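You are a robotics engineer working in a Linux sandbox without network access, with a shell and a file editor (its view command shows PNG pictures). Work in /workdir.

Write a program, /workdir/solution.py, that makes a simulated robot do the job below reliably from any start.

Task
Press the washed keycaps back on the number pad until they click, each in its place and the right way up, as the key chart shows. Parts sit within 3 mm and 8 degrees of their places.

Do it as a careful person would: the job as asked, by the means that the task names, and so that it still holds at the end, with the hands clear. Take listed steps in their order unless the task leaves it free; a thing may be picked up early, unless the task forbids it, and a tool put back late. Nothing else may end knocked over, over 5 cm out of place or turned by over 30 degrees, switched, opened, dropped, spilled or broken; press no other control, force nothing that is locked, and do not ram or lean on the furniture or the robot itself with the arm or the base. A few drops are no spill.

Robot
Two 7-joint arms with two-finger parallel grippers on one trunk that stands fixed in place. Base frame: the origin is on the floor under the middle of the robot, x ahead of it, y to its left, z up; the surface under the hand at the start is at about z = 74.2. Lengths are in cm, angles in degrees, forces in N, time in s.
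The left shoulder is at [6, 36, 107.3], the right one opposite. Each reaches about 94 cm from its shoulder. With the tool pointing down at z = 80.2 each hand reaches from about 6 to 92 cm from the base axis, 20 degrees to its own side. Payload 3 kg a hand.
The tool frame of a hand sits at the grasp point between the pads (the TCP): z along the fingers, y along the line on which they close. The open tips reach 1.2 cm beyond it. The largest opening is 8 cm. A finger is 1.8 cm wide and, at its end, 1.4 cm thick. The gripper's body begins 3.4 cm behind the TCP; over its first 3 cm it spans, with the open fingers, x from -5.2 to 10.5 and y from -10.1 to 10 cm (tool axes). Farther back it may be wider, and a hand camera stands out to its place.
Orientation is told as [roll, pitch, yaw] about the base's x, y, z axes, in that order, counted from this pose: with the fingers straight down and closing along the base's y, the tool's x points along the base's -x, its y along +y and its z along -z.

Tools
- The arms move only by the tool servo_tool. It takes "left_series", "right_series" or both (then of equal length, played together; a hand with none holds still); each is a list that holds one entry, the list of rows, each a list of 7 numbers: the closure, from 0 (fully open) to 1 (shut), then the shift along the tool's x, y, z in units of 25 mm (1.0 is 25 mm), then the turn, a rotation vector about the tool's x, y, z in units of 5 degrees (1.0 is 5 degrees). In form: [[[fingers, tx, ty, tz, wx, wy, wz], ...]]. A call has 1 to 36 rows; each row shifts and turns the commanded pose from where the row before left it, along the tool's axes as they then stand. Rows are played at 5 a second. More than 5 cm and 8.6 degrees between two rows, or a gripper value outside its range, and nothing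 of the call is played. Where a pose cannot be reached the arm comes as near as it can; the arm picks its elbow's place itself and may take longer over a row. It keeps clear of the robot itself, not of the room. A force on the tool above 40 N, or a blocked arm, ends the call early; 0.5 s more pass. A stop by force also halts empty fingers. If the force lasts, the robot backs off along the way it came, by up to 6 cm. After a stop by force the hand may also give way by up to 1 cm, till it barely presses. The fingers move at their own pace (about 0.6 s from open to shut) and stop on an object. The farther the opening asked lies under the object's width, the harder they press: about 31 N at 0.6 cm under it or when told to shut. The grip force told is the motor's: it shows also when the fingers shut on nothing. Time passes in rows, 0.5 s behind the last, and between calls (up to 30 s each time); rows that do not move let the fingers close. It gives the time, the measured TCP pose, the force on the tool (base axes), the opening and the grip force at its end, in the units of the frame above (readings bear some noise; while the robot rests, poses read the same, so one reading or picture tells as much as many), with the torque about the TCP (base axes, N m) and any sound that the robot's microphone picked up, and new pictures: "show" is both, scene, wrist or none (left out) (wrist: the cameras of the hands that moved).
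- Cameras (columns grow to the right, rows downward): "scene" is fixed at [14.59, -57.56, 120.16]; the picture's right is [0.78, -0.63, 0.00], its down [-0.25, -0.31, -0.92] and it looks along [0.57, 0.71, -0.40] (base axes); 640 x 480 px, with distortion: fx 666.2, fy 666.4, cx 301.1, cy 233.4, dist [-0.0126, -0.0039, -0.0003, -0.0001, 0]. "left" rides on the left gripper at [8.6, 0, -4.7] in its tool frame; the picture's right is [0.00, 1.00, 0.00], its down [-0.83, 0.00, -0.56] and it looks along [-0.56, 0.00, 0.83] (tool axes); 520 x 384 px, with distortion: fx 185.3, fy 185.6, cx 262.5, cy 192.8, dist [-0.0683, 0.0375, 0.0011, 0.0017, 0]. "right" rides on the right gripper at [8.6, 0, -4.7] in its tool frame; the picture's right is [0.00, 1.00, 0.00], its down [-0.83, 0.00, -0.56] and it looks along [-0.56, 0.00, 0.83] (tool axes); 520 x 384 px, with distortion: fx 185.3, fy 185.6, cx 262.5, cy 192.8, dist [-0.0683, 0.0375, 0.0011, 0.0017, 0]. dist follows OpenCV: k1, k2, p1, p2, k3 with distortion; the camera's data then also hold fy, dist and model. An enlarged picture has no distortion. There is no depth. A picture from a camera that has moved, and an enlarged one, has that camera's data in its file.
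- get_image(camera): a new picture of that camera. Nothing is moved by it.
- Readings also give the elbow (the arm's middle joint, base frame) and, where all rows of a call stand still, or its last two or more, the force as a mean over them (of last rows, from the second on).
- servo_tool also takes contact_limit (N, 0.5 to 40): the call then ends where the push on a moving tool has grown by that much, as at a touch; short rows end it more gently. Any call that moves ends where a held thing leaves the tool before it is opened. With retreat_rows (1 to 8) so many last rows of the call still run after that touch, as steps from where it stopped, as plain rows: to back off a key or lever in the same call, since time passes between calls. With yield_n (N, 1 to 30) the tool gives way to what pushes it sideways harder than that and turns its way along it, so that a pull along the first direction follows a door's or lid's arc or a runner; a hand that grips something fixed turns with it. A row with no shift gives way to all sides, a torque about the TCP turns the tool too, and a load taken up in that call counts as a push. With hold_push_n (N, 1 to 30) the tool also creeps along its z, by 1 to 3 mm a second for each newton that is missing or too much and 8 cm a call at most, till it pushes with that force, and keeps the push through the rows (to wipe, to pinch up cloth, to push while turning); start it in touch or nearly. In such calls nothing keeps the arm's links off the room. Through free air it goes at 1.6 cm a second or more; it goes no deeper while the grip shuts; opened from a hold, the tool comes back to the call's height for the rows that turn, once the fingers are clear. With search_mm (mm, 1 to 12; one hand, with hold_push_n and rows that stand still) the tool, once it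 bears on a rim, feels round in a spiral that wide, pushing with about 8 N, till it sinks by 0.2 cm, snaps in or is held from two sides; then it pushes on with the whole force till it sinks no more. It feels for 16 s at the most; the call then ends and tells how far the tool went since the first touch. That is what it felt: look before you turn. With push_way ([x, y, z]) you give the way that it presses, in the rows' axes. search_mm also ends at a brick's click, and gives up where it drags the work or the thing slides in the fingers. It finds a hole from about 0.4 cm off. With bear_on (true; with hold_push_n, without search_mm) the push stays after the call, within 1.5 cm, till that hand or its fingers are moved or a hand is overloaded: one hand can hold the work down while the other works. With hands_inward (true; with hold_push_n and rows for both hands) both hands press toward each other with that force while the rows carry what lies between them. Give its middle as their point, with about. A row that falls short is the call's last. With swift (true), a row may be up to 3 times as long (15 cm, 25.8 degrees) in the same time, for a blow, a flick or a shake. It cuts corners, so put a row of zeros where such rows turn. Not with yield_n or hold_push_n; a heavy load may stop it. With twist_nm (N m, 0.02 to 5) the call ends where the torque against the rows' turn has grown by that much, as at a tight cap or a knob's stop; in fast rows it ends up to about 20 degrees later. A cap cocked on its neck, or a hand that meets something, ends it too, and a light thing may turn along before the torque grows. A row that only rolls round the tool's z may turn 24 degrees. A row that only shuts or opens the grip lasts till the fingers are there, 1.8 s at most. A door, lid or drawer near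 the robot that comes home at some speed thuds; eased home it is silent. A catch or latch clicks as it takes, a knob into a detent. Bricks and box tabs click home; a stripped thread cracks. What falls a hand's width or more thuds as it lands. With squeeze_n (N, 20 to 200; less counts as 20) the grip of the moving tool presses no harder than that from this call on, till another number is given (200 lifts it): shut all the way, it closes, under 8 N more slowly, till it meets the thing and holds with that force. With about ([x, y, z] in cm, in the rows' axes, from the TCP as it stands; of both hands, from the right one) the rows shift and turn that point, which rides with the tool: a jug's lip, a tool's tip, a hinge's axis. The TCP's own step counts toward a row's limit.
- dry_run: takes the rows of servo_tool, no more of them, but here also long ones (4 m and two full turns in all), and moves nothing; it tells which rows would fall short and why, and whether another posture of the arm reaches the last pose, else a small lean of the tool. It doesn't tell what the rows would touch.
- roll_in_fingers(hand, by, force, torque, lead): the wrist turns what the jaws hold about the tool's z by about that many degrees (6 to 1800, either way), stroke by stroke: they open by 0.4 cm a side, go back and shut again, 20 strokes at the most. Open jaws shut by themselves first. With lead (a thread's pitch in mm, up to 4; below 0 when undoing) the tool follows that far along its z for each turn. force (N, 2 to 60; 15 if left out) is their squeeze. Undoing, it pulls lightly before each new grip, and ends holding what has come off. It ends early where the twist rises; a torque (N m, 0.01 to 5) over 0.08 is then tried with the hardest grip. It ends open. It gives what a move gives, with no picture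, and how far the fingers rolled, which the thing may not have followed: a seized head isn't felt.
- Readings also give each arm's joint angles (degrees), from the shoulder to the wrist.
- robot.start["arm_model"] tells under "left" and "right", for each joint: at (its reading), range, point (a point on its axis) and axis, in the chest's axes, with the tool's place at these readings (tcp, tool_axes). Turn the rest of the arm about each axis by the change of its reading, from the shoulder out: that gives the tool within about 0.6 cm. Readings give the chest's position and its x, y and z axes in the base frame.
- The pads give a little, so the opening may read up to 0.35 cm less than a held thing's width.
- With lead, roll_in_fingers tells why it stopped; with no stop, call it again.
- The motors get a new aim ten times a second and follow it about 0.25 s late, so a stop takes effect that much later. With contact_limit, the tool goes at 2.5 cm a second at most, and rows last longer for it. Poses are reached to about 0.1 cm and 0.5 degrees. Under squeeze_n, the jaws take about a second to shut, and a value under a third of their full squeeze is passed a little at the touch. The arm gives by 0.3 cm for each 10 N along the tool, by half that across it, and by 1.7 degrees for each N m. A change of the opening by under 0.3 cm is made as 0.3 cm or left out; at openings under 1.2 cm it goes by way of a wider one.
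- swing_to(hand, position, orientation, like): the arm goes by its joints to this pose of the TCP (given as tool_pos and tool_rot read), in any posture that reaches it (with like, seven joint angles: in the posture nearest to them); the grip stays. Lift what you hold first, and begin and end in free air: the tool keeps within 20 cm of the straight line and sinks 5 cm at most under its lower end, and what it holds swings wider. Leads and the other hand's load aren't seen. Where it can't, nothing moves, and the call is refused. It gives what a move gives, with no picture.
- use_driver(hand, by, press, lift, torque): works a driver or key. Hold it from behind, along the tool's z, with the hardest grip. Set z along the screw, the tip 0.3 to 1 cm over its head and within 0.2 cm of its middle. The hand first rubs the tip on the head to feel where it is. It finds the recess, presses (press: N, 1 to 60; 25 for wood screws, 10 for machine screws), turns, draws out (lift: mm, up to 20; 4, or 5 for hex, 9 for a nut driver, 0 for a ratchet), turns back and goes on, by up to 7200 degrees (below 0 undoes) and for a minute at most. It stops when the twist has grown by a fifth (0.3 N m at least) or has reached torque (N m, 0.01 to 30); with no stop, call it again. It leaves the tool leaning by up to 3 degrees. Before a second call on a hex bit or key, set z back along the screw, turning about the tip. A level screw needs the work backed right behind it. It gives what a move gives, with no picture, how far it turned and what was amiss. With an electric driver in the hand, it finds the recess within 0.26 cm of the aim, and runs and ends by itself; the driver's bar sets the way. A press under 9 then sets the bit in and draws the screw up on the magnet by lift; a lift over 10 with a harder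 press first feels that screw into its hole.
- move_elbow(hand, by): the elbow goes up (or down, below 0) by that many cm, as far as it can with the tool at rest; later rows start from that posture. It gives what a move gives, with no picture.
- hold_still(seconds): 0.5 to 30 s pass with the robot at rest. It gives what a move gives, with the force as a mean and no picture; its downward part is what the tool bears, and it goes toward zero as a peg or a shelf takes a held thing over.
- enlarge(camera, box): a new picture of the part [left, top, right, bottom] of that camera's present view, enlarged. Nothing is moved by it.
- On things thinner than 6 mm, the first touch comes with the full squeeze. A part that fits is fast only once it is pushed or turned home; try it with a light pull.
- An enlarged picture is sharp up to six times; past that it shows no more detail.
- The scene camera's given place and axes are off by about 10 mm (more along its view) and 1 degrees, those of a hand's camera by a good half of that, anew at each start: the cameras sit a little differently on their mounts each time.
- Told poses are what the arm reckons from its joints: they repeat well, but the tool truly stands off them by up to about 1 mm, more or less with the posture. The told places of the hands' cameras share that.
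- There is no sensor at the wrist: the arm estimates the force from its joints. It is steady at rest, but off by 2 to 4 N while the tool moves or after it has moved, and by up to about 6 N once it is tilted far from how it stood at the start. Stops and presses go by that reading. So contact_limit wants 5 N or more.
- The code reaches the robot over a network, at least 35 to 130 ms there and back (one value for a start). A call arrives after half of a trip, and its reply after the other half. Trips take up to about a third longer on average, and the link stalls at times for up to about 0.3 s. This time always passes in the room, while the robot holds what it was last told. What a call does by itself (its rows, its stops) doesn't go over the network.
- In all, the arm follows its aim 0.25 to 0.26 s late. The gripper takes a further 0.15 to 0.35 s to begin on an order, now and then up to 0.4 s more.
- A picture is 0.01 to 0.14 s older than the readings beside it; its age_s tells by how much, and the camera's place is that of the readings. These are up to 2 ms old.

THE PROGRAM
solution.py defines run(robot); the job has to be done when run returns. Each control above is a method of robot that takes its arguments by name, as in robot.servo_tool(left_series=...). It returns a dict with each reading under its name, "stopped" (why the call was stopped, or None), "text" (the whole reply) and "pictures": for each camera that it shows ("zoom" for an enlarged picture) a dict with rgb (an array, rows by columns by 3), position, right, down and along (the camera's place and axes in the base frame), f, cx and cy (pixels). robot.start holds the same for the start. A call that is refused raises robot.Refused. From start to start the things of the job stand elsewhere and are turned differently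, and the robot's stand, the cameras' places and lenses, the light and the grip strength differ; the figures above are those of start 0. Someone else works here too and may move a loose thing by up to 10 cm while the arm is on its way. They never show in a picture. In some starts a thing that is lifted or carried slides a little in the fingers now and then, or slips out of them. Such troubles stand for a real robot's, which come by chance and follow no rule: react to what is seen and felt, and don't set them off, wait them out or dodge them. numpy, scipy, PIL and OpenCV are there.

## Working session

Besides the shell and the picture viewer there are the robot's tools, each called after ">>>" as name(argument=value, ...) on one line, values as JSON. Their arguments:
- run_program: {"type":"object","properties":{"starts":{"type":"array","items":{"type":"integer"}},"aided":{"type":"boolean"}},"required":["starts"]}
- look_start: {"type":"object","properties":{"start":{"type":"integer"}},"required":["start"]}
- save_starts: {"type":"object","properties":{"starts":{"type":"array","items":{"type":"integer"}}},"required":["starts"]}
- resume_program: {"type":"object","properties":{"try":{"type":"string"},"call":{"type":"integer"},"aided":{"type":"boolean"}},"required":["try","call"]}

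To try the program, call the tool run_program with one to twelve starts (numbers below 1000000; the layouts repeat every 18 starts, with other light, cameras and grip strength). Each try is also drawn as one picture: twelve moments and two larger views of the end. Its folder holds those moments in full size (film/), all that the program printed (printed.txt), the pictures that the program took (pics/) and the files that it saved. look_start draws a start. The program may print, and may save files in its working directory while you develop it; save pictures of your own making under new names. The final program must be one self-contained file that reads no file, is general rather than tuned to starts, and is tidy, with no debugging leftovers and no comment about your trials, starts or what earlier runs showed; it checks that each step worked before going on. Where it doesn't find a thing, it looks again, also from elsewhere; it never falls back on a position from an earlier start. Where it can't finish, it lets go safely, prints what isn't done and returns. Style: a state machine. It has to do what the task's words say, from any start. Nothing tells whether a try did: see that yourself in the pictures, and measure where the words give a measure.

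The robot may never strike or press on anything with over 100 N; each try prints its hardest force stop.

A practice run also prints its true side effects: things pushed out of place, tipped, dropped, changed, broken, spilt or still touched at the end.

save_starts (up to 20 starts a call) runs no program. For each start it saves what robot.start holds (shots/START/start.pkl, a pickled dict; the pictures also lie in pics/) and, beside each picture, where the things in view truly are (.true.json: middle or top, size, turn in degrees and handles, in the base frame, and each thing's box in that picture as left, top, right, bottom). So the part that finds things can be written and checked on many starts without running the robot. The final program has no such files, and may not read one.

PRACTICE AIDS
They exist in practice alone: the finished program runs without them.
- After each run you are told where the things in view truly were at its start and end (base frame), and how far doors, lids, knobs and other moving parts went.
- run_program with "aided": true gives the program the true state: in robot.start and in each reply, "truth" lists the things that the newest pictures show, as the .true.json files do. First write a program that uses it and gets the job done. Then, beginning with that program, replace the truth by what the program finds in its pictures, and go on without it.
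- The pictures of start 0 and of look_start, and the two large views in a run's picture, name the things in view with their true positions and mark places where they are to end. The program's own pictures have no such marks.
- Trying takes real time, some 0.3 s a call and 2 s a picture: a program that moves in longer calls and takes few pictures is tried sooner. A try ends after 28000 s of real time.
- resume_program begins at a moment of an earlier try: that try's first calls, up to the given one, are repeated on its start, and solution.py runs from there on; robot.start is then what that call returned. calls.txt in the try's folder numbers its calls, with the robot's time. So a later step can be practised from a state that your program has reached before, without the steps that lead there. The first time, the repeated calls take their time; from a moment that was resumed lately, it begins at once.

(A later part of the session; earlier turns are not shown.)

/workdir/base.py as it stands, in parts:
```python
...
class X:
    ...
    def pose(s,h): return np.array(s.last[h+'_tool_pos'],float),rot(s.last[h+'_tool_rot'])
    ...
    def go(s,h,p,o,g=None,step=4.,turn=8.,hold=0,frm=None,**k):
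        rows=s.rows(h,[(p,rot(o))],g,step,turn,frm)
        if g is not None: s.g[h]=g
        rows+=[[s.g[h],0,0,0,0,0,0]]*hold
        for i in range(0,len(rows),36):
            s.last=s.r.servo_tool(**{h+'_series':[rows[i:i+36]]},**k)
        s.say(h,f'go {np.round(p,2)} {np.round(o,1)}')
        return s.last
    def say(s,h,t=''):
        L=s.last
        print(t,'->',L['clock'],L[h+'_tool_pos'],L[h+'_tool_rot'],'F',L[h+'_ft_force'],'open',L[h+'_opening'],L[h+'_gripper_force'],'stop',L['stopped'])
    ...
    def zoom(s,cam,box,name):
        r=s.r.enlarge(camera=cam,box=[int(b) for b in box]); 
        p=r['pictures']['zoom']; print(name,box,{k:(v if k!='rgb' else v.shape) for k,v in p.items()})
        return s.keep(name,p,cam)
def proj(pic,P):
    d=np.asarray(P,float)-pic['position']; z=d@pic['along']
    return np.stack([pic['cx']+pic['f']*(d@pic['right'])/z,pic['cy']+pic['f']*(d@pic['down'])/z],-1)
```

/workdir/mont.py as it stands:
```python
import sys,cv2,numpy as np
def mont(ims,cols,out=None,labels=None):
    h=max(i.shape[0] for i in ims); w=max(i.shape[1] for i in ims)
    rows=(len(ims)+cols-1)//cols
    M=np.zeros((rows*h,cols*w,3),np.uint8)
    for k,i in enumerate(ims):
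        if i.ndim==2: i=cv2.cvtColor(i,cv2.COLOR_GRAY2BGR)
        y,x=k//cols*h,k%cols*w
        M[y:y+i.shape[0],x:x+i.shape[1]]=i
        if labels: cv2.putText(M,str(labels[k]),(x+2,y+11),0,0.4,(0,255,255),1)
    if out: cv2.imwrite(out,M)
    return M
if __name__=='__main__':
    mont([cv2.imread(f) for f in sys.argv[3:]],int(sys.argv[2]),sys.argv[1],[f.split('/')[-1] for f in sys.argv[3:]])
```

View /workdir/v/m.png

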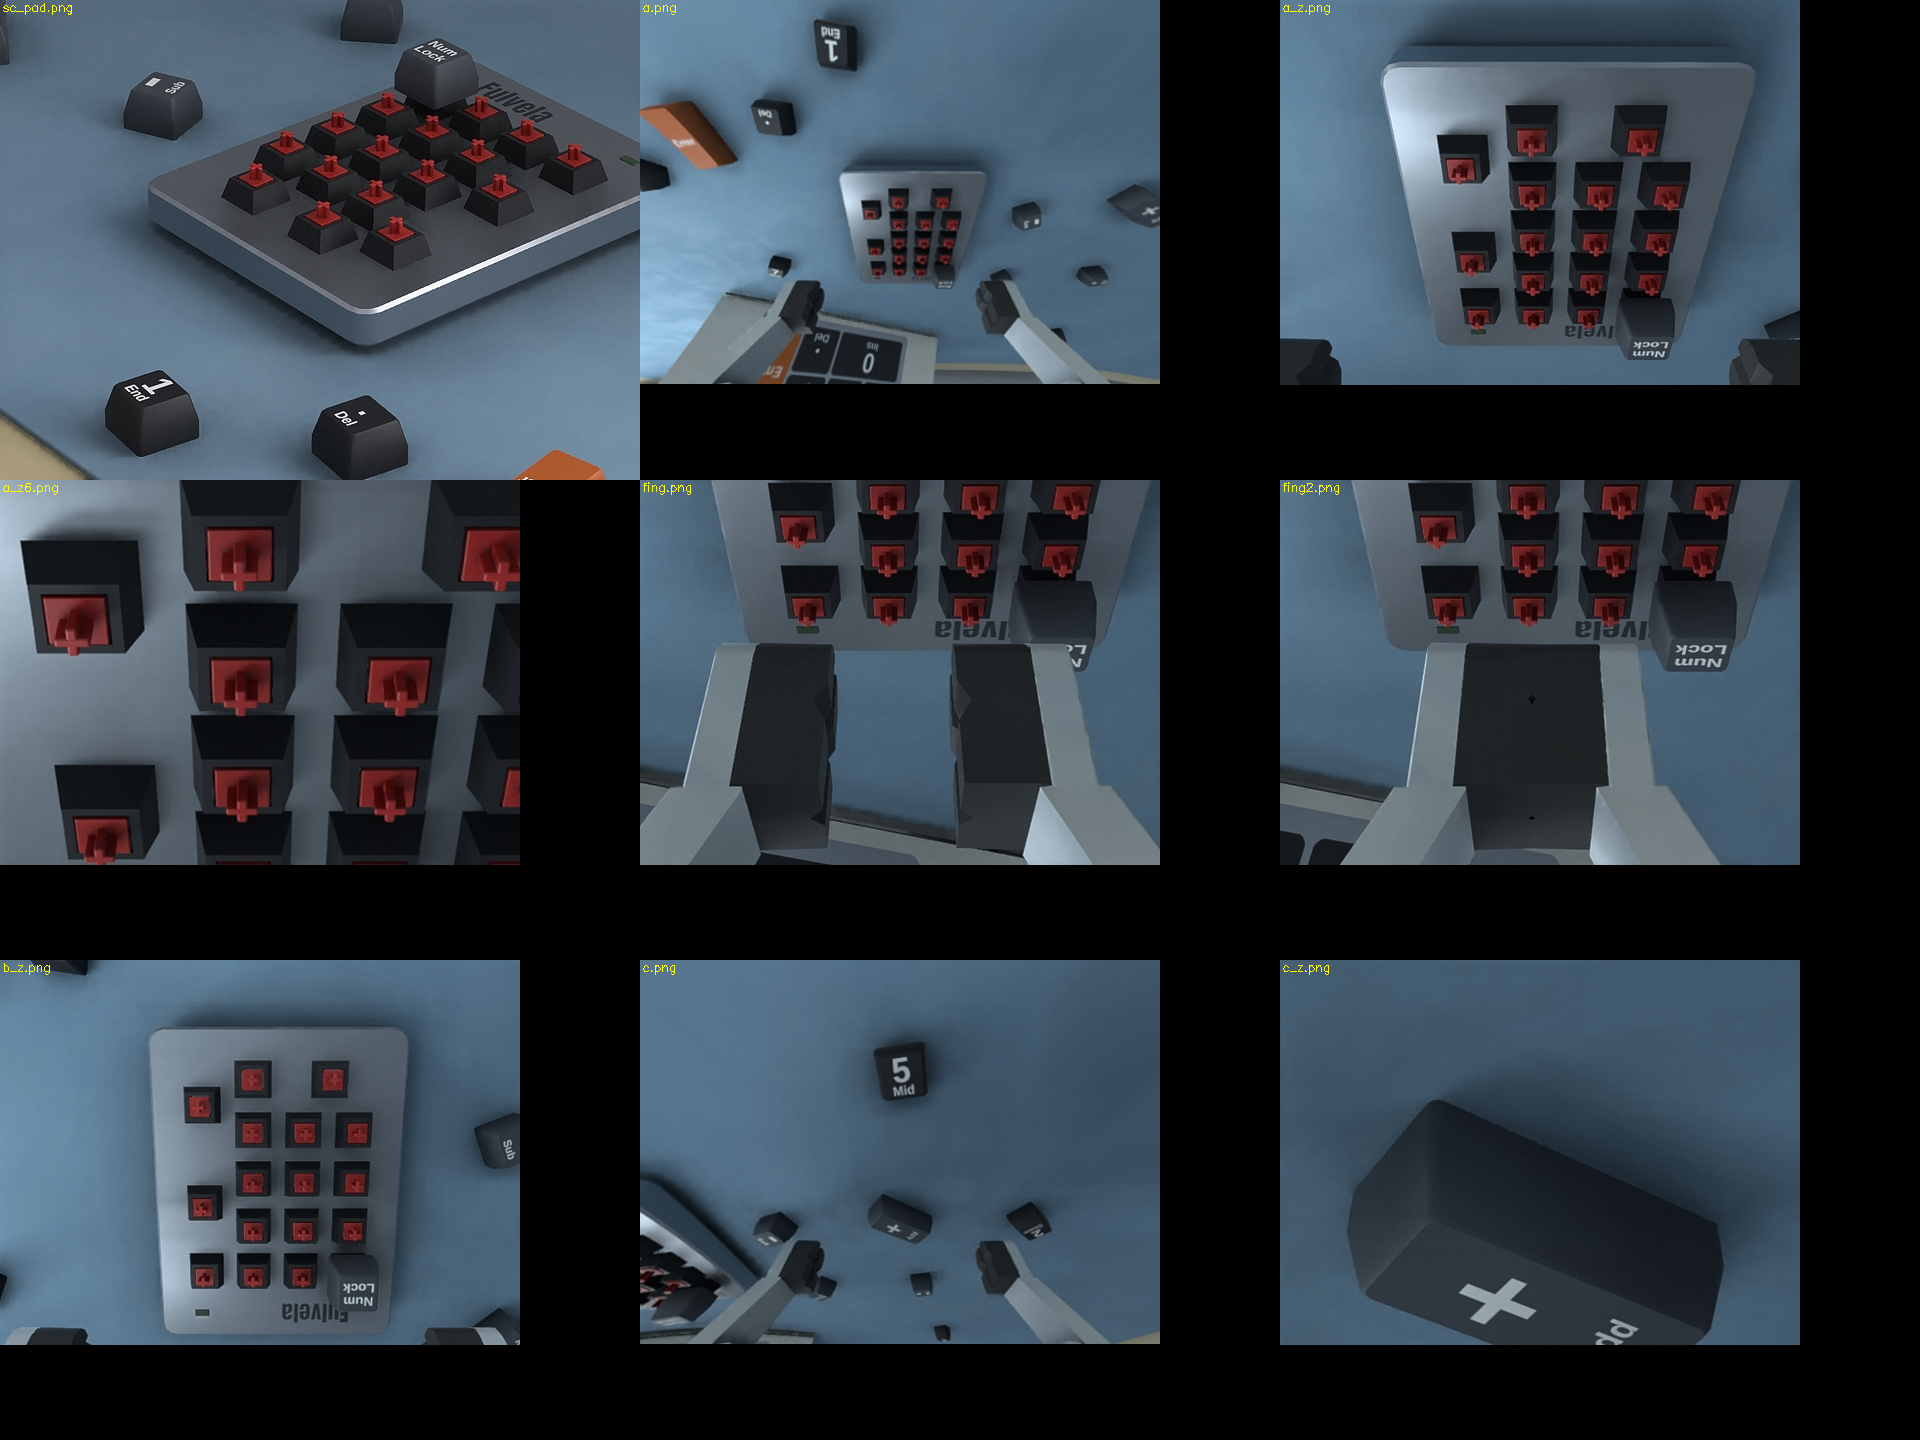

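```bash
cd /workdir; cat >> base.py <<'E'
def boxfor(pic,P,m=4):
    u=proj(pic,P); lo=u.min(0)-m; hi=u.max(0)+m
    return [max(0,lo[0]),max(0,lo[1]),min(519,hi[0]),min(383,hi[1])]
def campose(x,h):
    p,R=x.pose(h)
    return dict(position=p+R@[8.6,0,-4.7],right=R@[0,1,0],down=R@[-.826,0,-.563],along=R@[-.563,0,.826],f=185.3,cx=262.5,cy=192.8)
def cube(c,sx,sy,sz): return np.array(c)+np.array([[a*sx,b*sy,d*sz] for a in(-1,1) for b in (-1,1) for d in (-1,1)])
E
cat base.py > solution.py; cat >> solution.py <<'E'
def run(robot):
    x=X(robot)
    C=np.array([67.9,2.2,76.])
    x.go('right',[45,-40,105],[0,0,0])
    x.go('left',[62,2.2,90],[0,0,0])
    k=0
    for yaw,d,z,pitch in [(0,3,83,0),(0,-2,85,0),(0,-4,84,0),(0,5,80.5,0),(45,0,84,0),(90,0,84,0),(90,3,81,0),(0,0,86,0),(-45,0,84,0),(-90,0,84,0),(-90,3,81,0),(-90,-2,84,15),(0,-2,84,20),(0,3,83,-15)]:
        a=np.radians(yaw)
        x.go('left',[C[0]-d*np.cos(a),C[1]-d*np.sin(a),z],[0,pitch,yaw],hold=3)
        x.zoom('left',boxfor(campose(x,'left'),cube(C,6.5,5,1)),f'p{k:02d}')
        if k in (1,3,6):
            x.zoom('left',boxfor(campose(x,'left'),cube(C+[-2,0,0.5],2,2,0.5)),f'q{k:02d}')
            x.zoom('left',boxfor(campose(x,'left'),cube(C+[3.5,3,1],2,2,0.5)),f'r{k:02d}')
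        k+=1
    print('small steps')
    x.go('left',[64,2,84],[0,0,0],hold=3)
    for d in [0,0,.03,.03,.03,.03,-.03,-.03,-.03,-.03,.1,-.1,.01,.01,.01,.01]:
        x.last=robot.servo_tool(left_series=[[[0,d/2.5,d/2.5,0,0,0,0],[0]*7]]); x.say('left',str(d))
    for d in range(4):
        x.last=robot.hold_still(seconds=1); x.say('left','hold')
E
```

```text
(no output)
```

>>> run_program(starts=[0], aided=true)

```text
start 0: the program ran to its end; ended at 61 s after 57 calls; force stops 0; side effects: none; picture: runs/004_start0/film.png
truly, at the start (base frame, cm): slash keycap middle [75.7, 13.2, 74.8], turned 42.0 degrees; star keycap middle [74.8, 22.4, 74.8], turned 14.0 degrees; minus keycap middle [66.6, 12.4, 74.8], turned -158.0 degrees; seven keycap middle [73.3, -10.2, 74.8], turned -113.0 degrees; eight keycap middle [90.6, 26.2, 74.8], turned 119.0 degrees; nine keycap middle [62.8, -15.3, 74.8], turned 60.0 degrees; plus keycap middle [65.6, 20.5, 74.8], turned -34.0 degrees; four keycap middle [68.5, 43.6, 74.8], turned 116.0 degrees; five keycap middle [57.2, 20.7, 74.8], turned -82.0 degrees; six keycap middle [68.6, -25.0, 74.8], turned 173.0 degrees; one keycap middle [55.9, -0.9, 74.8], turned 83.0 degrees; two keycap middle [65.9, 28.7, 74.8], turned 137.0 degrees; three keycap middle [54.2, -20.3, 74.8], turned 1.0 degrees; enter keycap middle [60.3, -10.3, 74.8], turned -79.0 degrees; zero keycap middle [53.2, -14.0, 74.8], turned 166.0 degrees; point keycap middle [59.2, -5.2, 74.8], turned 82.0 degrees
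truly, at the end (base frame, cm): slash keycap middle [75.7, 13.2, 74.8], turned 42.0 degrees; star keycap middle [74.8, 22.4, 74.8], turned 14.0 degrees; minus keycap middle [66.6, 12.4, 74.8], turned -158.0 degrees; seven keycap middle [73.3, -10.2, 74.8], turned -113.0 degrees; eight keycap middle [90.6, 26.2, 74.8], turned 119.0 degrees; nine keycap middle [62.8, -15.3, 74.8], turned 60.0 degrees; plus keycap middle [65.6, 20.5, 74.8], turned -34.0 degrees; four keycap middle [68.5, 43.6, 74.8], turned 116.0 degrees; five keycap middle [57.2, 20.7, 74.8], turned -82.0 degrees; six keycap middle [68.6, -25.0, 74.8], turned 173.0 degrees; one keycap middle [55.9, -0.9, 74.8], turned 83.0 degrees; two keycap middle [65.9, 28.7, 74.8], turned 137.0 degrees; three keycap middle [54.2, -20.3, 74.8], turned 1.0 degrees; enter keycap middle [60.3, -10.3, 74.8], turned -79.0 degrees; zero keycap middle [53.2, -14.0, 74.8], turned 166.0 degrees; point keycap middle [59.2, -5.2, 74.8], turned 82.0 degrees
 -> 36.6 [64.86, 2.24, 83.02] [-0.2, -15.1, 0.2] F [-0.5, -0.8, 0.6] open 8.0 0.0 stop None
p13 [np.float64(165.81625351772428), np.float64(124.94537589711274), np.float64(358.8065776295952), np.float64(253.84311676105008)] {'position': array([55.28,  2.27, 85.35]), 'right': array([-0.0033,  1.    , -0.0058]), 'down': array([0.6506, 0.0065, 0.7594]), 'along': array([ 0.7595, -0.0014, -0.6506]), 'f': 487.4, 'cx': 263.5, 'cy': 204.6, 'age_s': 0.029, 'rgb': (385, 520, 3)}
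small steps
go [64  2 84] [0 0 0] -> 38.3 [64.0, 2.04, 83.96] [-0.1, 0.1, -0.1] F [-0.6, -0.6, 0.1] open 8.0 0.0 stop None
0 -> 39.4 [64.0, 2.04, 83.96] [-0.1, 0.1, -0.1] F [-0.8, -0.6, 0.0] open 8.0 0.1 stop None
0 -> 40.4 [64.0, 2.04, 83.96] [-0.1, 0.1, -0.1] F [-0.7, -0.5, 0.1] open 8.0 0.0 stop None
0.03 -> 41.4 [64.0, 2.04, 83.96] [-0.1, 0.1, -0.1] F [-0.7, -0.5, 0.0] open 8.0 0.0 stop None
0.03 -> 42.4 [63.91, 2.1, 83.96] [-0.1, 0.1, -0.1] F [-1.0, -0.6, -0.2] open 8.0 0.1 stop None
0.03 -> 43.4 [63.91, 2.09, 83.96] [-0.1, 0.1, -0.1] F [-0.9, -0.4, -0.3] open 8.0 0.0 stop None
0.03 -> 44.5 [63.82, 2.14, 83.98] [-0.1, 0.1, -0.1] F [-0.6, -0.7, -0.2] open 8.0 0.0 stop None
-0.03 -> 45.5 [63.9, 2.08, 83.98] [-0.1, 0.1, -0.1] F [-0.7, -0.7, -0.3] open 8.0 0.0 stop None
-0.03 -> 46.5 [63.9, 2.08, 83.98] [-0.1, 0.1, -0.1] F [-0.7, -0.9, -0.4] open 8.0 0.0 stop None
-0.03 -> 47.5 [63.9, 2.08, 83.98] [-0.1, 0.1, -0.1] F [-0.8, -0.7, -0.4] open 8.0 0.1 stop None
-0.03 -> 48.6 [63.99, 1.99, 83.97] [-0.1, 0.1, -0.1] F [-0.7, -1.1, -0.3] open 8.0 0.0 stop None
0.1 -> 49.6 [63.91, 2.08, 83.98] [-0.1, 0.1, -0.1] F [-0.8, -1.4, -0.2] open 8.0 0.0 stop None
-0.1 -> 50.6 [64.0, 2.03, 83.98] [-0.1, 0.1, -0.1] F [-0.8, -0.7, -0.3] open 8.0 0.1 stop None
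0.01 -> 51.6 [63.99, 2.03, 83.98] [-0.1, 0.1, -0.1] F [-0.8, -0.6, -0.3] open 8.0 0.0 stop None
0.01 -> 52.7 [63.99, 2.03, 83.98] [-0.1, 0.1, -0.1] F [-0.8, -0.8, -0.2] open 8.0 0.2 stop None
0.01 -> 53.7 [63.99, 2.03, 83.98] [-0.1, 0.1, -0.1] F [-0.9, -0.6, -0.2] open 8.0 0.1 stop None
0.01 -> 54.7 [63.88, 2.07, 83.95] [-0.1, 0.1, -0.1] F [-1.1, -0.9, -0.3] open 8.0 0.1 stop None
hold -> 56.3 [63.9, 2.07, 83.97] [-0.1, 0.1, -0.1] F [-1.1, -1.0, -0.2] open 8.0 0.1 stop None
hold -> 57.9 [63.9, 2.07, 83.97] [-0.1, 0.1, -0.1] F [-0.9, -0.9, -0.2] open 8.0 0.0 stop None
hold -> 59.5 [63.9, 2.07, 83.97] [-0.1, 0.1, -0.1] F [-1.0, -1.0, -0.2] open 8.0 0.0 stop None
hold -> 61.2 [63.91, 2.07, 83.97] [-0.1, 0.1, -0.1] F [-1.2, -1.0, -0.2] open 8.0 0.0 stop None
```

```bash
cd /workdir; grep '^go' runs/004_start0/printed.txt | cut -c1-200; cd runs/004_start0; python3 ../../mont.py ../../v/m.png 4 p0*.png p1[0-3].png; python3 ../../mont.py ../../v/m2.png 3 q*.png r0*.png
```

```text
go [ 45 -40 105] [0 0 0] -> 1.4 [44.99, -39.99, 105.02] [0.1, -0.2, 0.1] F [2.1, 1.7, 1.0] open 8.0 0.1 stop None
go [62.   2.2 90. ] [0 0 0] -> 3.2 [61.93, 2.17, 90.06] [0.1, 0.1, 0.0] F [-0.8, -0.8, 0.7] open 8.0 0.1 stop None
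go [64.9  2.2 83. ] [0 0 0] -> 4.8 [64.95, 2.23, 82.97] [-0.1, -0.1, 0.0] F [-0.7, 0.6, 0.6] open 8.0 0.0 stop None
go [69.9  2.2 85. ] [0 0 0] -> 6.5 [69.94, 2.15, 85.01] [-0.1, -0.1, 0.0] F [0.8, 0.6, 0.0] open 8.0 0.1 stop None
go [71.9  2.2 84. ] [0 0 0] -> 8.6 [71.86, 2.21, 83.99] [0.0, 0.0, 0.0] F [0.0, 0.3, 0.9] open 8.0 0.0 stop None
go [62.9  2.2 80.5] [0 0 0] -> 10.5 [62.88, 2.26, 80.47] [0.0, 0.0, 0.0] F [-0.5, 0.3, -0.4] open 8.0 0.1 stop None
go [67.9  2.2 84. ] [ 0  0 45] -> 13.3 [67.97, 2.15, 84.09] [0.1, -0.3, 44.9] F [-0.6, 0.5, 0.3] open 8.0 0.0 stop None
go [67.9  2.2 84. ] [ 0  0 90] -> 15.8 [67.92, 2.2, 83.91] [0.0, 0.3, 90.2] F [-1.5, -0.8, 0.1] open 8.0 0.1 stop None
go [67.9 -0.8 81. ] [ 0  0 90] -> 17.6 [67.89, -0.8, 81.0] [0.1, -0.2, 89.9] F [-0.2, 0.6, -0.5] open 8.0 0.0 stop None
go [67.9  2.2 86. ] [0 0 0] -> 21.6 [67.84, 2.17, 86.03] [0.2, 0.2, 0.0] F [-0.4, 0.5, 0.7] open 8.0 0.1 stop None
go [67.9  2.2 84. ] [  0   0 -45] -> 24.1 [67.94, 2.22, 84.02] [-0.2, -0.1, -45.1] F [-0.7, 1.1, 0.8] open 8.0 0.0 stop None
go [67.9  2.2 84. ] [  0   0 -90] -> 26.7 [67.94, 2.21, 84.05] [-0.1, -0.1, -89.8] F [-0.3, 0.1, 0.1] open 8.0 0.0 stop None
go [67.9  5.2 81. ] [  0   0 -90] -> 28.5 [67.89, 5.23, 80.99] [0.2, 0.0, -90.0] F [-0.3, -0.7, 0.2] open 8.0 0.0 stop None
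go [67.9  0.2 84. ] [  0  15 -90] -> 30.3 [67.87, 0.21, 83.95] [0.2, 14.8, -89.9] F [-1.0, 0.1, 0.6] open 8.0 0.1 stop None
go [69.9  2.2 84. ] [ 0 20  0] -> 34.0 [69.98, 2.1, 84.04] [0.5, 20.0, 0.1] F [0.0, 0.4, -0.5] open 8.0 0.0 stop None
go [64.9  2.2 83. ] [  0 -15   0] -> 36.6 [64.86, 2.24, 83.02] [-0.2, -15.1, 0.2] F [-0.5, -0.8, 0.6] open 8.0 0.0 stop None
go [64  2 84] [0 0 0] -> 38.3 [64.0, 2.04, 83.96] [-0.1, 0.1, -0.1] F [-0.6, -0.6, 0.1] open 8.0 0.0 stop None
```

View /workdir/v/m.png

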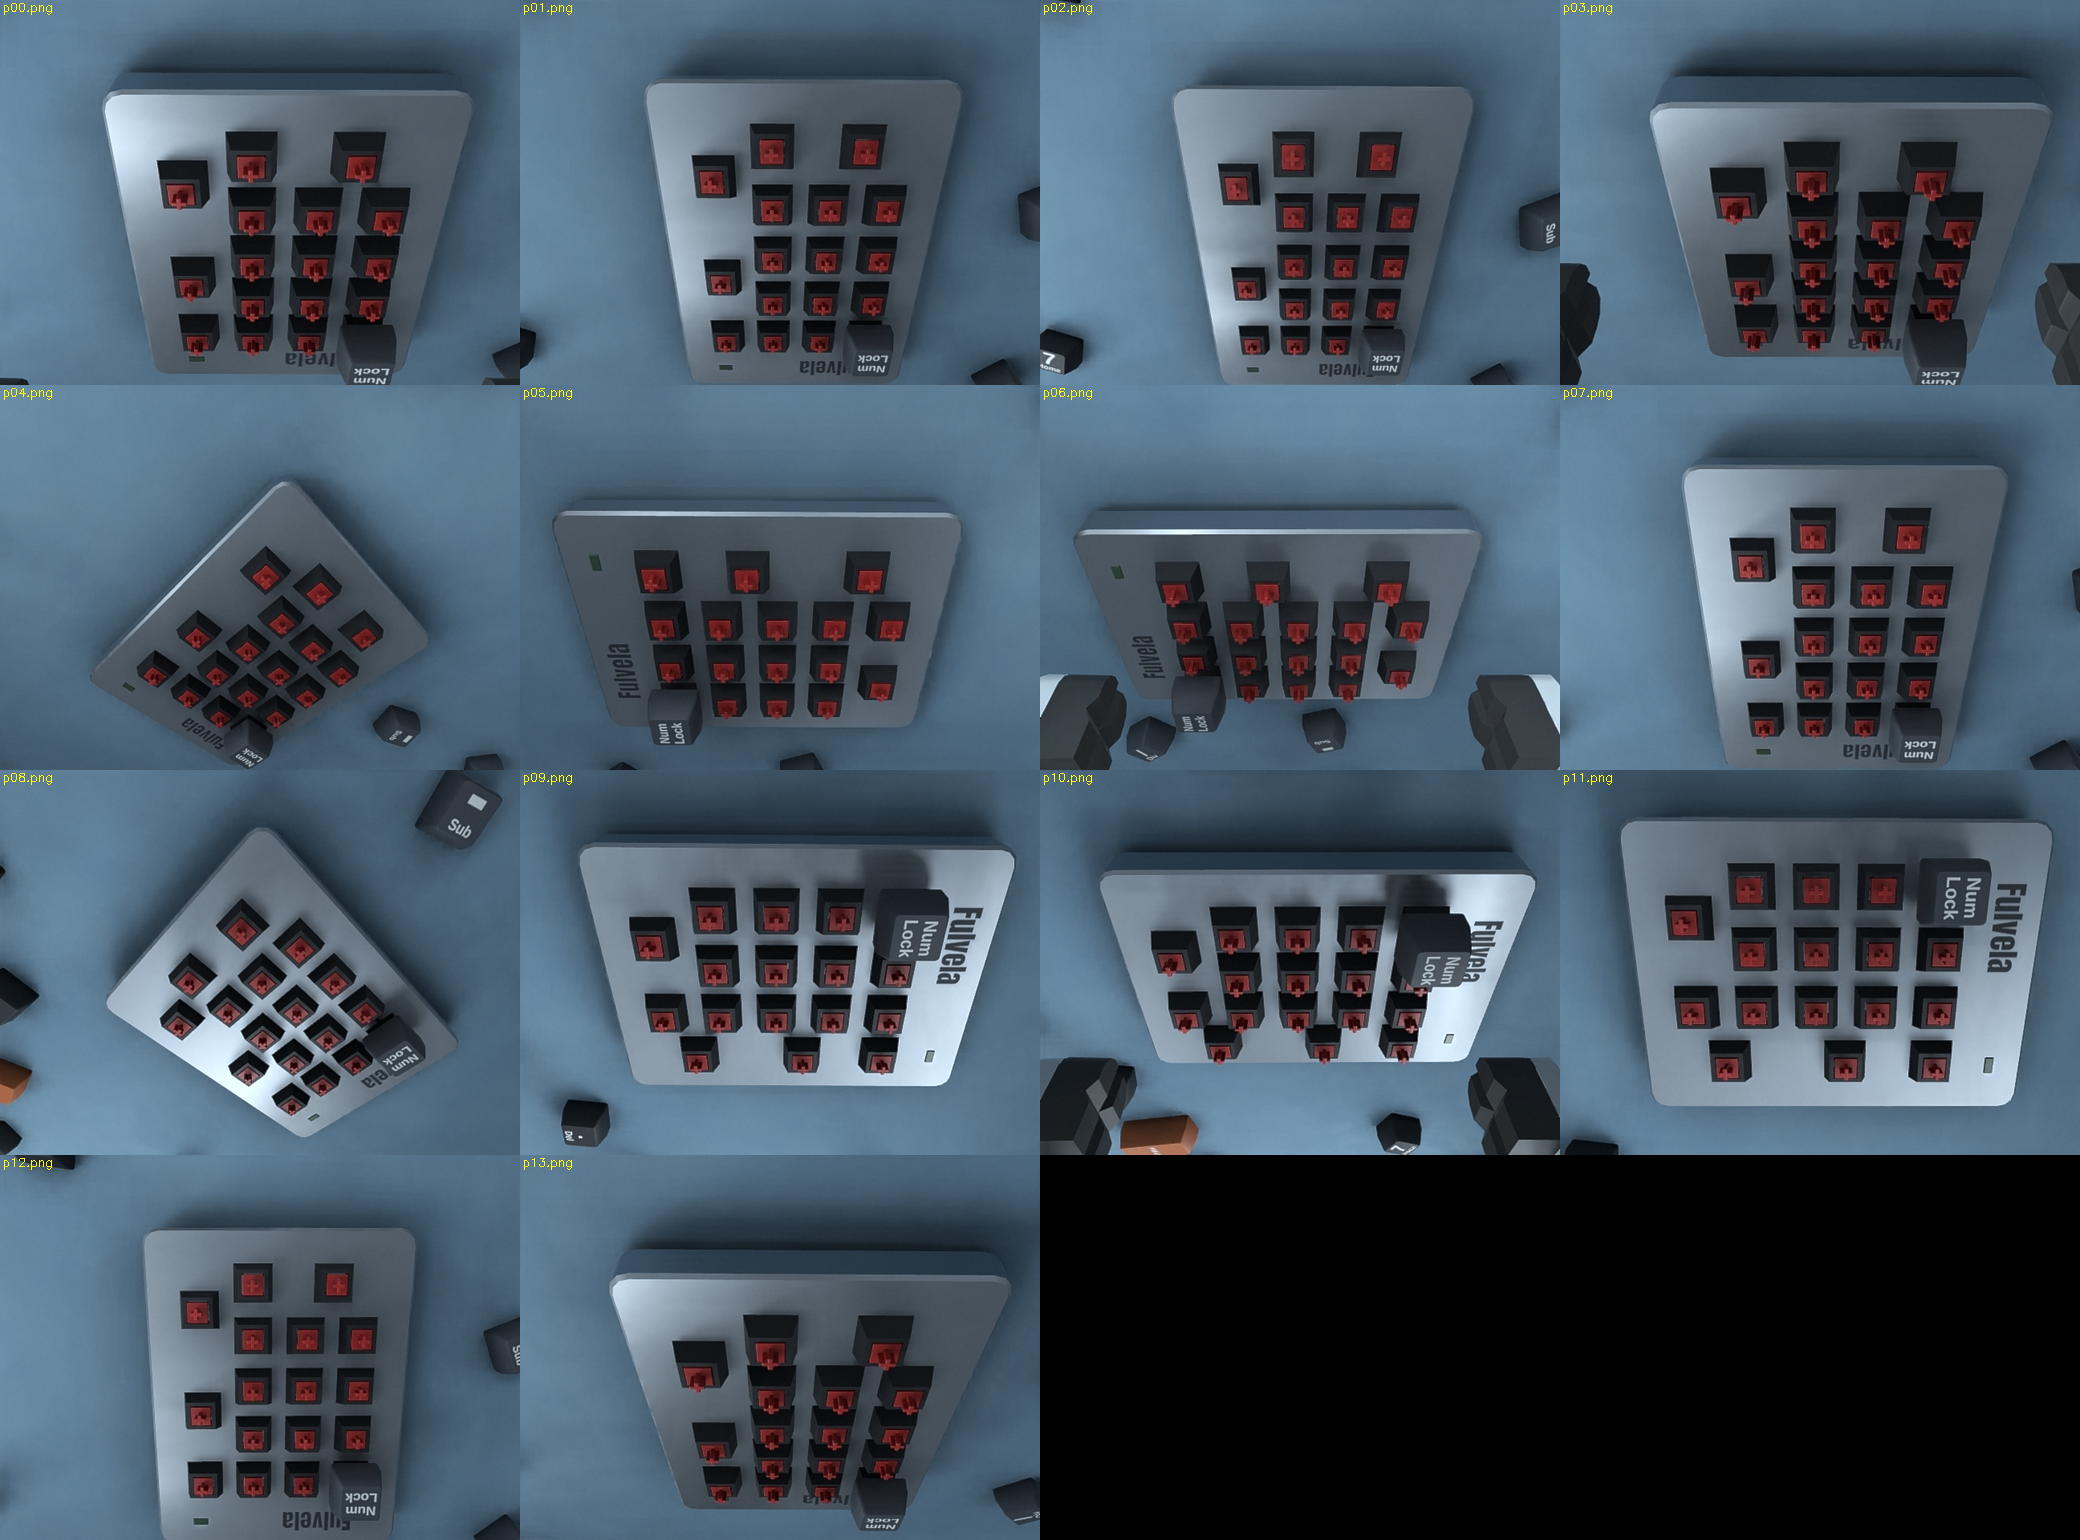

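View /workdir/v/m2.png

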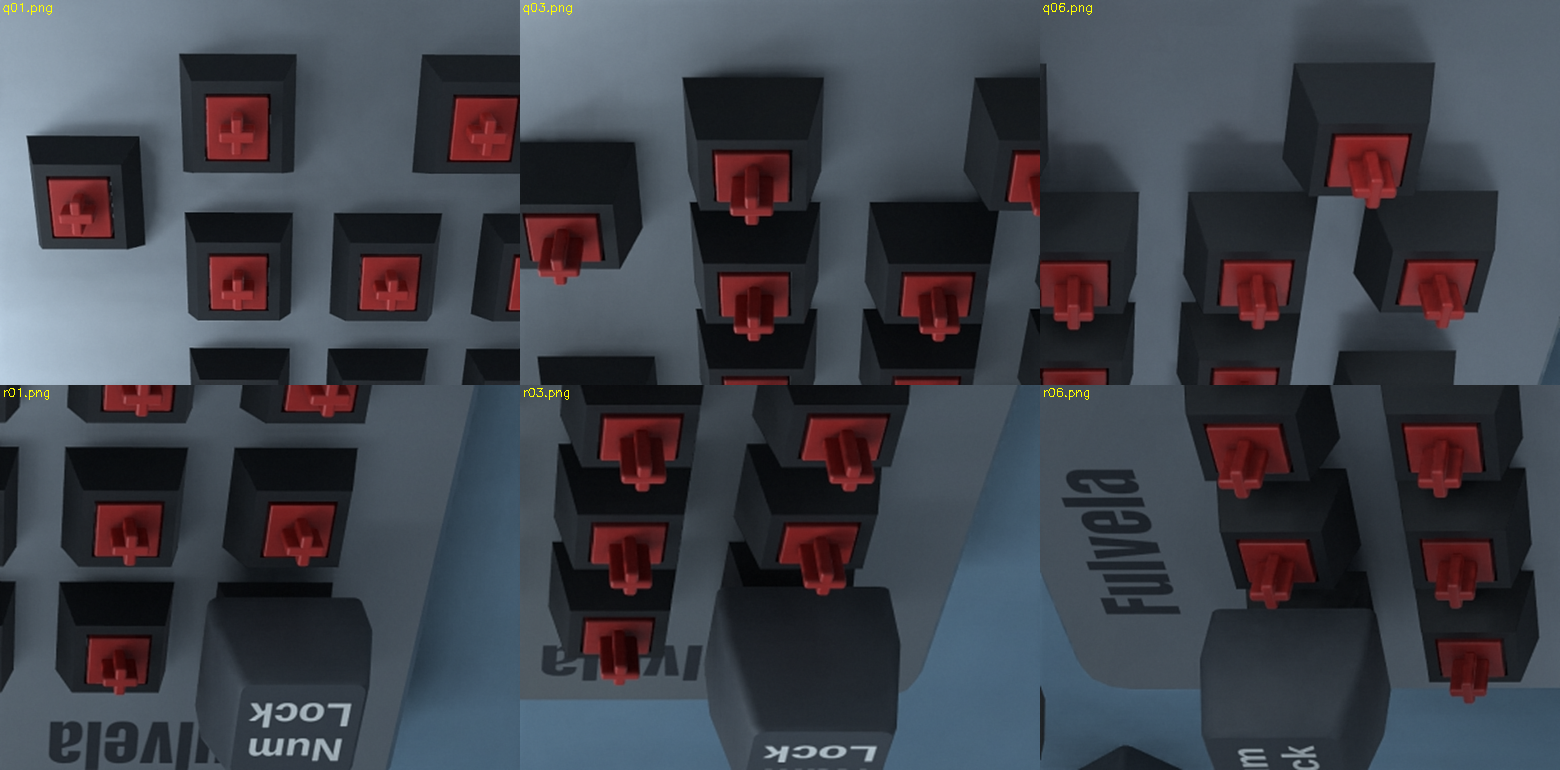

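```bash
cd /workdir; cat > geo1.py <<'E'
import numpy as np, cv2, pickle, glob
from scipy.optimize import least_squares
from scipy import ndimage as ndi
from base import *
KEYS={'slash':(0,1),'star':(0,2),'minus':(0,3),'seven':(1,0),'eight':(1,1),'nine':(1,2),'plus':(1.5,3),'four':(2,0),'five':(2,1),'six':(2,2),'one':(3,0),'two':(3,1),'three':(3,2),'enter':(3.5,3),'zero':(4,.5),'point':(4,2)}
G=np.array([[2-r,1.5-c,0] for r,c in KEYS.values()])
def Rz(a): return Rot.from_euler('z',a,degrees=True).as_matrix()
V=[pickle.load(open(f,'rb')) for f in sorted(glob.glob('runs/004_start0/[pqr]*.pkl'))]
def red(v):
    f=v['rgb'].astype(np.float32); return f[...,0]-np.maximum(f[...,1],f[...,2])
def cam(v,he):
    A=np.stack([v['right'],v['down'],v['along']],1); u,_,w=np.linalg.svd(A); A=u@w
    return v['position']+A@he[:3], A@Rot.from_rotvec(he[3:],degrees=True).as_matrix()
def pr(v,he,P):
    c,A=cam(v,he); d=(P-c)@A
    return d[:,:2]/d[:,2:]*v['f']+[v['cx'],v['cy']]
obs=[]
for v in V:
    m=(red(v)>25).astype(np.uint8); m=ndi.binary_fill_holes(cv2.morphologyEx(m,cv2.MORPH_CLOSE,np.ones((3,3)))).astype(np.uint8)
    n,l,st,ce=cv2.connectedComponentsWithStats(m); obs.append(ce[1:][st[1:,4]>60])
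x=np.r_[np.zeros(6),67.7,2.2,76.4,0,1.905]
def pts(x): return G*x[10]@Rz(x[9]).T+x[6:9]
for it in range(4):
    pairs=[]
    for v,o in zip(V[:14],obs):
        u=pr(v,x[:6],pts(x)); d=np.linalg.norm(u[:,None]-o[None],axis=2); j=d.argmin(1); ok=d.min(1)<[25,15,8,5][it]
        pairs.append((ok,o[j]))
    def res(x): return np.concatenate([(pr(v,x[:6],pts(x))-o)[ok].ravel() for v,(ok,o) in zip(V,pairs)])
    r=least_squares(res,x,loss='soft_l1'); x=r.x; print(x.round(3),np.std(r.fun),len(r.fun))
np.save('x0.npy',x)
E
python3 geo1.py
```

```text
[-0.183 -0.459  1.137 -1.267 -0.717 -0.385 67.443  2.072 76.302  0.748
  1.841] 11.482189773231264 258
[-0.81   0.309  0.675  1.015  0.125 -0.588 67.009  2.    76.742  0.704
  1.871] 5.918247689570419 162
[-8.8200e-01  3.0200e-01  5.8900e-01  9.2400e-01  2.1400e-01 -1.2200e-01
  6.6946e+01  2.0130e+00  7.6816e+01  2.5000e-02  1.8870e+00] 1.3828427889732071 246
[-8.9300e-01  2.8100e-01  6.2500e-01  8.9900e-01  2.6100e-01 -1.1700e-01
  6.6947e+01  2.0110e+00  7.6780e+01  4.6000e-02  1.8850e+00] 1.0727261007779336 236
```

```bash
cd /workdir; cat > geo2.py <<'E'
exec(open('geo1.py').read().split('obs=[]')[0])
from mont import mont
x=np.load('x0.npy')
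def rect_pts(a,b,z,ts):
    P=[];N=[]
    for t in ts:
        P+=[[a,t*b,z],[-a,t*b,z],[t*a,b,z],[t*a,-b,z]]; N+=[[1,0,0],[-1,0,0],[0,1,0],[0,-1,0]]
    return np.array(P),np.array(N,float)
def model(g):
    P,N=rect_pts(g[1],g[2],0,[-.8,-.6,.6,.8]); H,M=rect_pts(g[3],g[3],g[4],[-.8,-.4,0,.4,.8])
    return (G[:,None]*g[0]+P).reshape(-1,3),np.tile(N,(16,1)),(G[:,None]*g[0]+H).reshape(-1,3),np.tile(M,(16,1))
def search(img,u,n,rad):
    s=np.arange(-rad-1,rad+1.01,.5); q=u[:,None]+n[:,None]*s[None,:,None]
    pf=ndi.map_coordinates(img,[q[...,1],q[...,0]],order=1,mode='nearest')
    gr=pf[:,:-2]-pf[:,2:]; k=gr[:,1:-1].argmax(1)+1; i=np.arange(len(u))
    a,b,c=gr[i,k-1],gr[i,k],gr[i,k+1]; d=np.clip(.5*(a-c)/np.minimum(a-2*b+c,-1e-6),-1,1)
    ins=(u>3).all(1)&(u<[516,381]).all(1)
    return u+n*(s[k+1]+.5*d)[:,None],b*ins
g=np.array([1.905,.34,.35,.7,-.6]); x[8]-=.03
dv=np.zeros((len(V),6))
def W(x,P): return P@Rz(x[9]).T+x[6:9]
def prv(k,x,dv,P): return pr(V[k],x[:6]+dv[k],W(x,P))
for it,rad in enumerate([5,4,3,2,2,2]):
    P,N,H,M=model(g); O=[]
    for k,v in enumerate(V):
        o=[]
        c=Rz(x[9]).T@(cam(v,x[:6])[0]-x[6:9])
        for Q,NN,img,th in((P,N,cv2.GaussianBlur(red(v),(0,0),.7),8),(H,M,-cv2.GaussianBlur(v['rgb'].mean(2).astype(np.float32),(0,0),.7),8)):
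            u=prv(k,x,dv,Q); t=prv(k,x,dv,Q+np.cross([0,0,1],NN)*.01)-u; t/=np.linalg.norm(t,axis=1)[:,None]; n=np.c_[t[:,1],-t[:,0]]
            n*=np.sign(((prv(k,x,dv,Q+NN*.01)-u)*n).sum(1))[:,None]
            q,s=search(img,u,n,rad*v['f']/450); ok=s>th
            if Q is H: ok&=((c-Q)*(NN+[0,0,.25])).sum(1)>0
            o.append((q,n,ok))
        O.append(o)
    def res(y):
        x=y[:10]; g=np.r_[y[10:15]]; dv=y[15:].reshape(-1,6)
        P,_,H,_=model(g); r=[]
        for k in range(len(V)):
            for Q,(q,n,ok) in zip((P,H),O[k]): r.append(((prv(k,x,dv,Q[ok])-q[ok])*n[ok]).sum(1))
        r.append((dv/[.05,.05,.05,.1,.1,.1]).ravel()*.5)
        return np.concatenate(r)
    r=least_squares(res,np.r_[x[:10],g,dv.ravel()],loss='cauchy',f_scale=.5,max_nfev=15); y=r.x; x=y[:10]; g=y[10:15]; dv=y[15:].reshape(-1,6)
    print(x.round(3),g.round(3),np.median(abs(r.fun)),len(r.fun))
np.set_printoptions(suppress=True); print(dv.round(3))
pickle.dump((x,g,dv),open('g2.pkl','wb'))
# ortho views
def ortho(k,z,lim=7,s=60,c=(0,0)):
    a=(np.arange(int(2*lim*s))+.5)/s-lim; Y,Xx=np.meshgrid(-a+c[1],-a+c[0]); u=prv(k,x,dv,np.c_[Xx.ravel(),Y.ravel(),np.full(Xx.size,z)]).reshape(*Xx.shape,2).astype(np.float32)
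    return cv2.remap(V[k]['rgb'][...,::-1],u[...,0],u[...,1],cv2.INTER_CUBIC)
mont([ortho(k,g[4]) for k in (11,12)],2,'v/m.png')
E
python3 geo2.py
```

```text
[-9.2300e-01  1.7000e-01  6.3200e-01  5.9000e-01  3.1200e-01 -8.2000e-02
  6.6940e+01  2.0080e+00  7.6689e+01  5.0000e-02] [ 1.901  0.362  0.361  0.687 -0.642] 0.1569238087509391 4262
[-9.0800e-01  1.1200e-01  6.6100e-01  5.1700e-01  2.8100e-01  1.1000e-02
  6.6944e+01  2.0240e+00  7.6611e+01 -4.5000e-02] [ 1.908  0.363  0.362  0.689 -0.644] 0.1433536015974687 4254
[-9.0800e-01  1.0100e-01  6.6900e-01  5.0100e-01  2.8600e-01 -2.0000e-03
  6.6944e+01  2.0250e+00  7.6597e+01 -2.8000e-02] [ 1.908  0.363  0.362  0.69  -0.644] 0.1407770432909235 4243
[-9.1200e-01  1.1000e-01  6.5900e-01  5.0400e-01  2.9700e-01 -1.8000e-02
  6.6944e+01  2.0240e+00  7.6612e+01 -9.0000e-03] [ 1.908  0.363  0.362  0.689 -0.644] 0.13854604297419015 4208
[-9.1100e-01  1.0700e-01  6.6200e-01  4.9600e-01  2.9600e-01 -2.1000e-02
  6.6944e+01  2.0250e+00  7.6611e+01 -8.0000e-03] [ 1.908  0.363  0.362  0.689 -0.644] 0.13921674175130105 4206
[-9.1200e-01  1.0900e-01  6.6400e-01  5.0000e-01  2.9700e-01 -2.0000e-02
  6.6945e+01  2.0230e+00  7.6611e+01 -7.0000e-03] [ 1.908  0.363  0.362  0.689 -0.644] 0.13846052856235053 4206
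[[ 0.006 -0.001  0.011  0.014 -0.019 -0.031]
 [-0.002 -0.015  0.018  0.006 -0.007  0.   ]
 [ 0.009  0.005 -0.    -0.003 -0.013  0.008]
 [-0.002 -0.015 -0.008  0.042  0.042  0.029]
 [-0.019  0.169  0.503 -0.022 -0.028 -0.026]
 [-0.003  0.033 -0.018 -0.032  0.007 -0.006]
 [ 0.006  0.025  0.004 -0.037 -0.014 -0.009]
 [ 0.021  0.01  -0.004 -0.001  0.027 -0.008]
 [-0.03   0.02   0.008 -0.022 -0.029  0.042]
 [ 0.011 -0.01   0.018  0.102 -0.02  -0.064]
 [ 0.048  0.008  0.015  0.073 -0.021 -0.023]
 [ 0.004 -0.006 -0.242 -0.012 -0.006 -0.009]
 [ 0.034  0.007 -0.338 -0.025  0.016 -0.019]
 [ 0.006 -0.115  0.261  0.006 -0.016 -0.005]
 [-0.02  -0.102  0.003 -0.334  0.015  0.04 ]
 [-0.011  0.008 -0.005  0.148  0.069  0.047]
 [-0.006  0.002  0.002 -0.068 -0.011 -0.002]
 [-0.02  -0.017 -0.002  0.034  0.012  0.013]
 [-0.009 -0.066 -0.034 -0.022  0.045  0.027]
 [-0.001  0.008 -0.011  0.002 -0.02  -0.006]]
```

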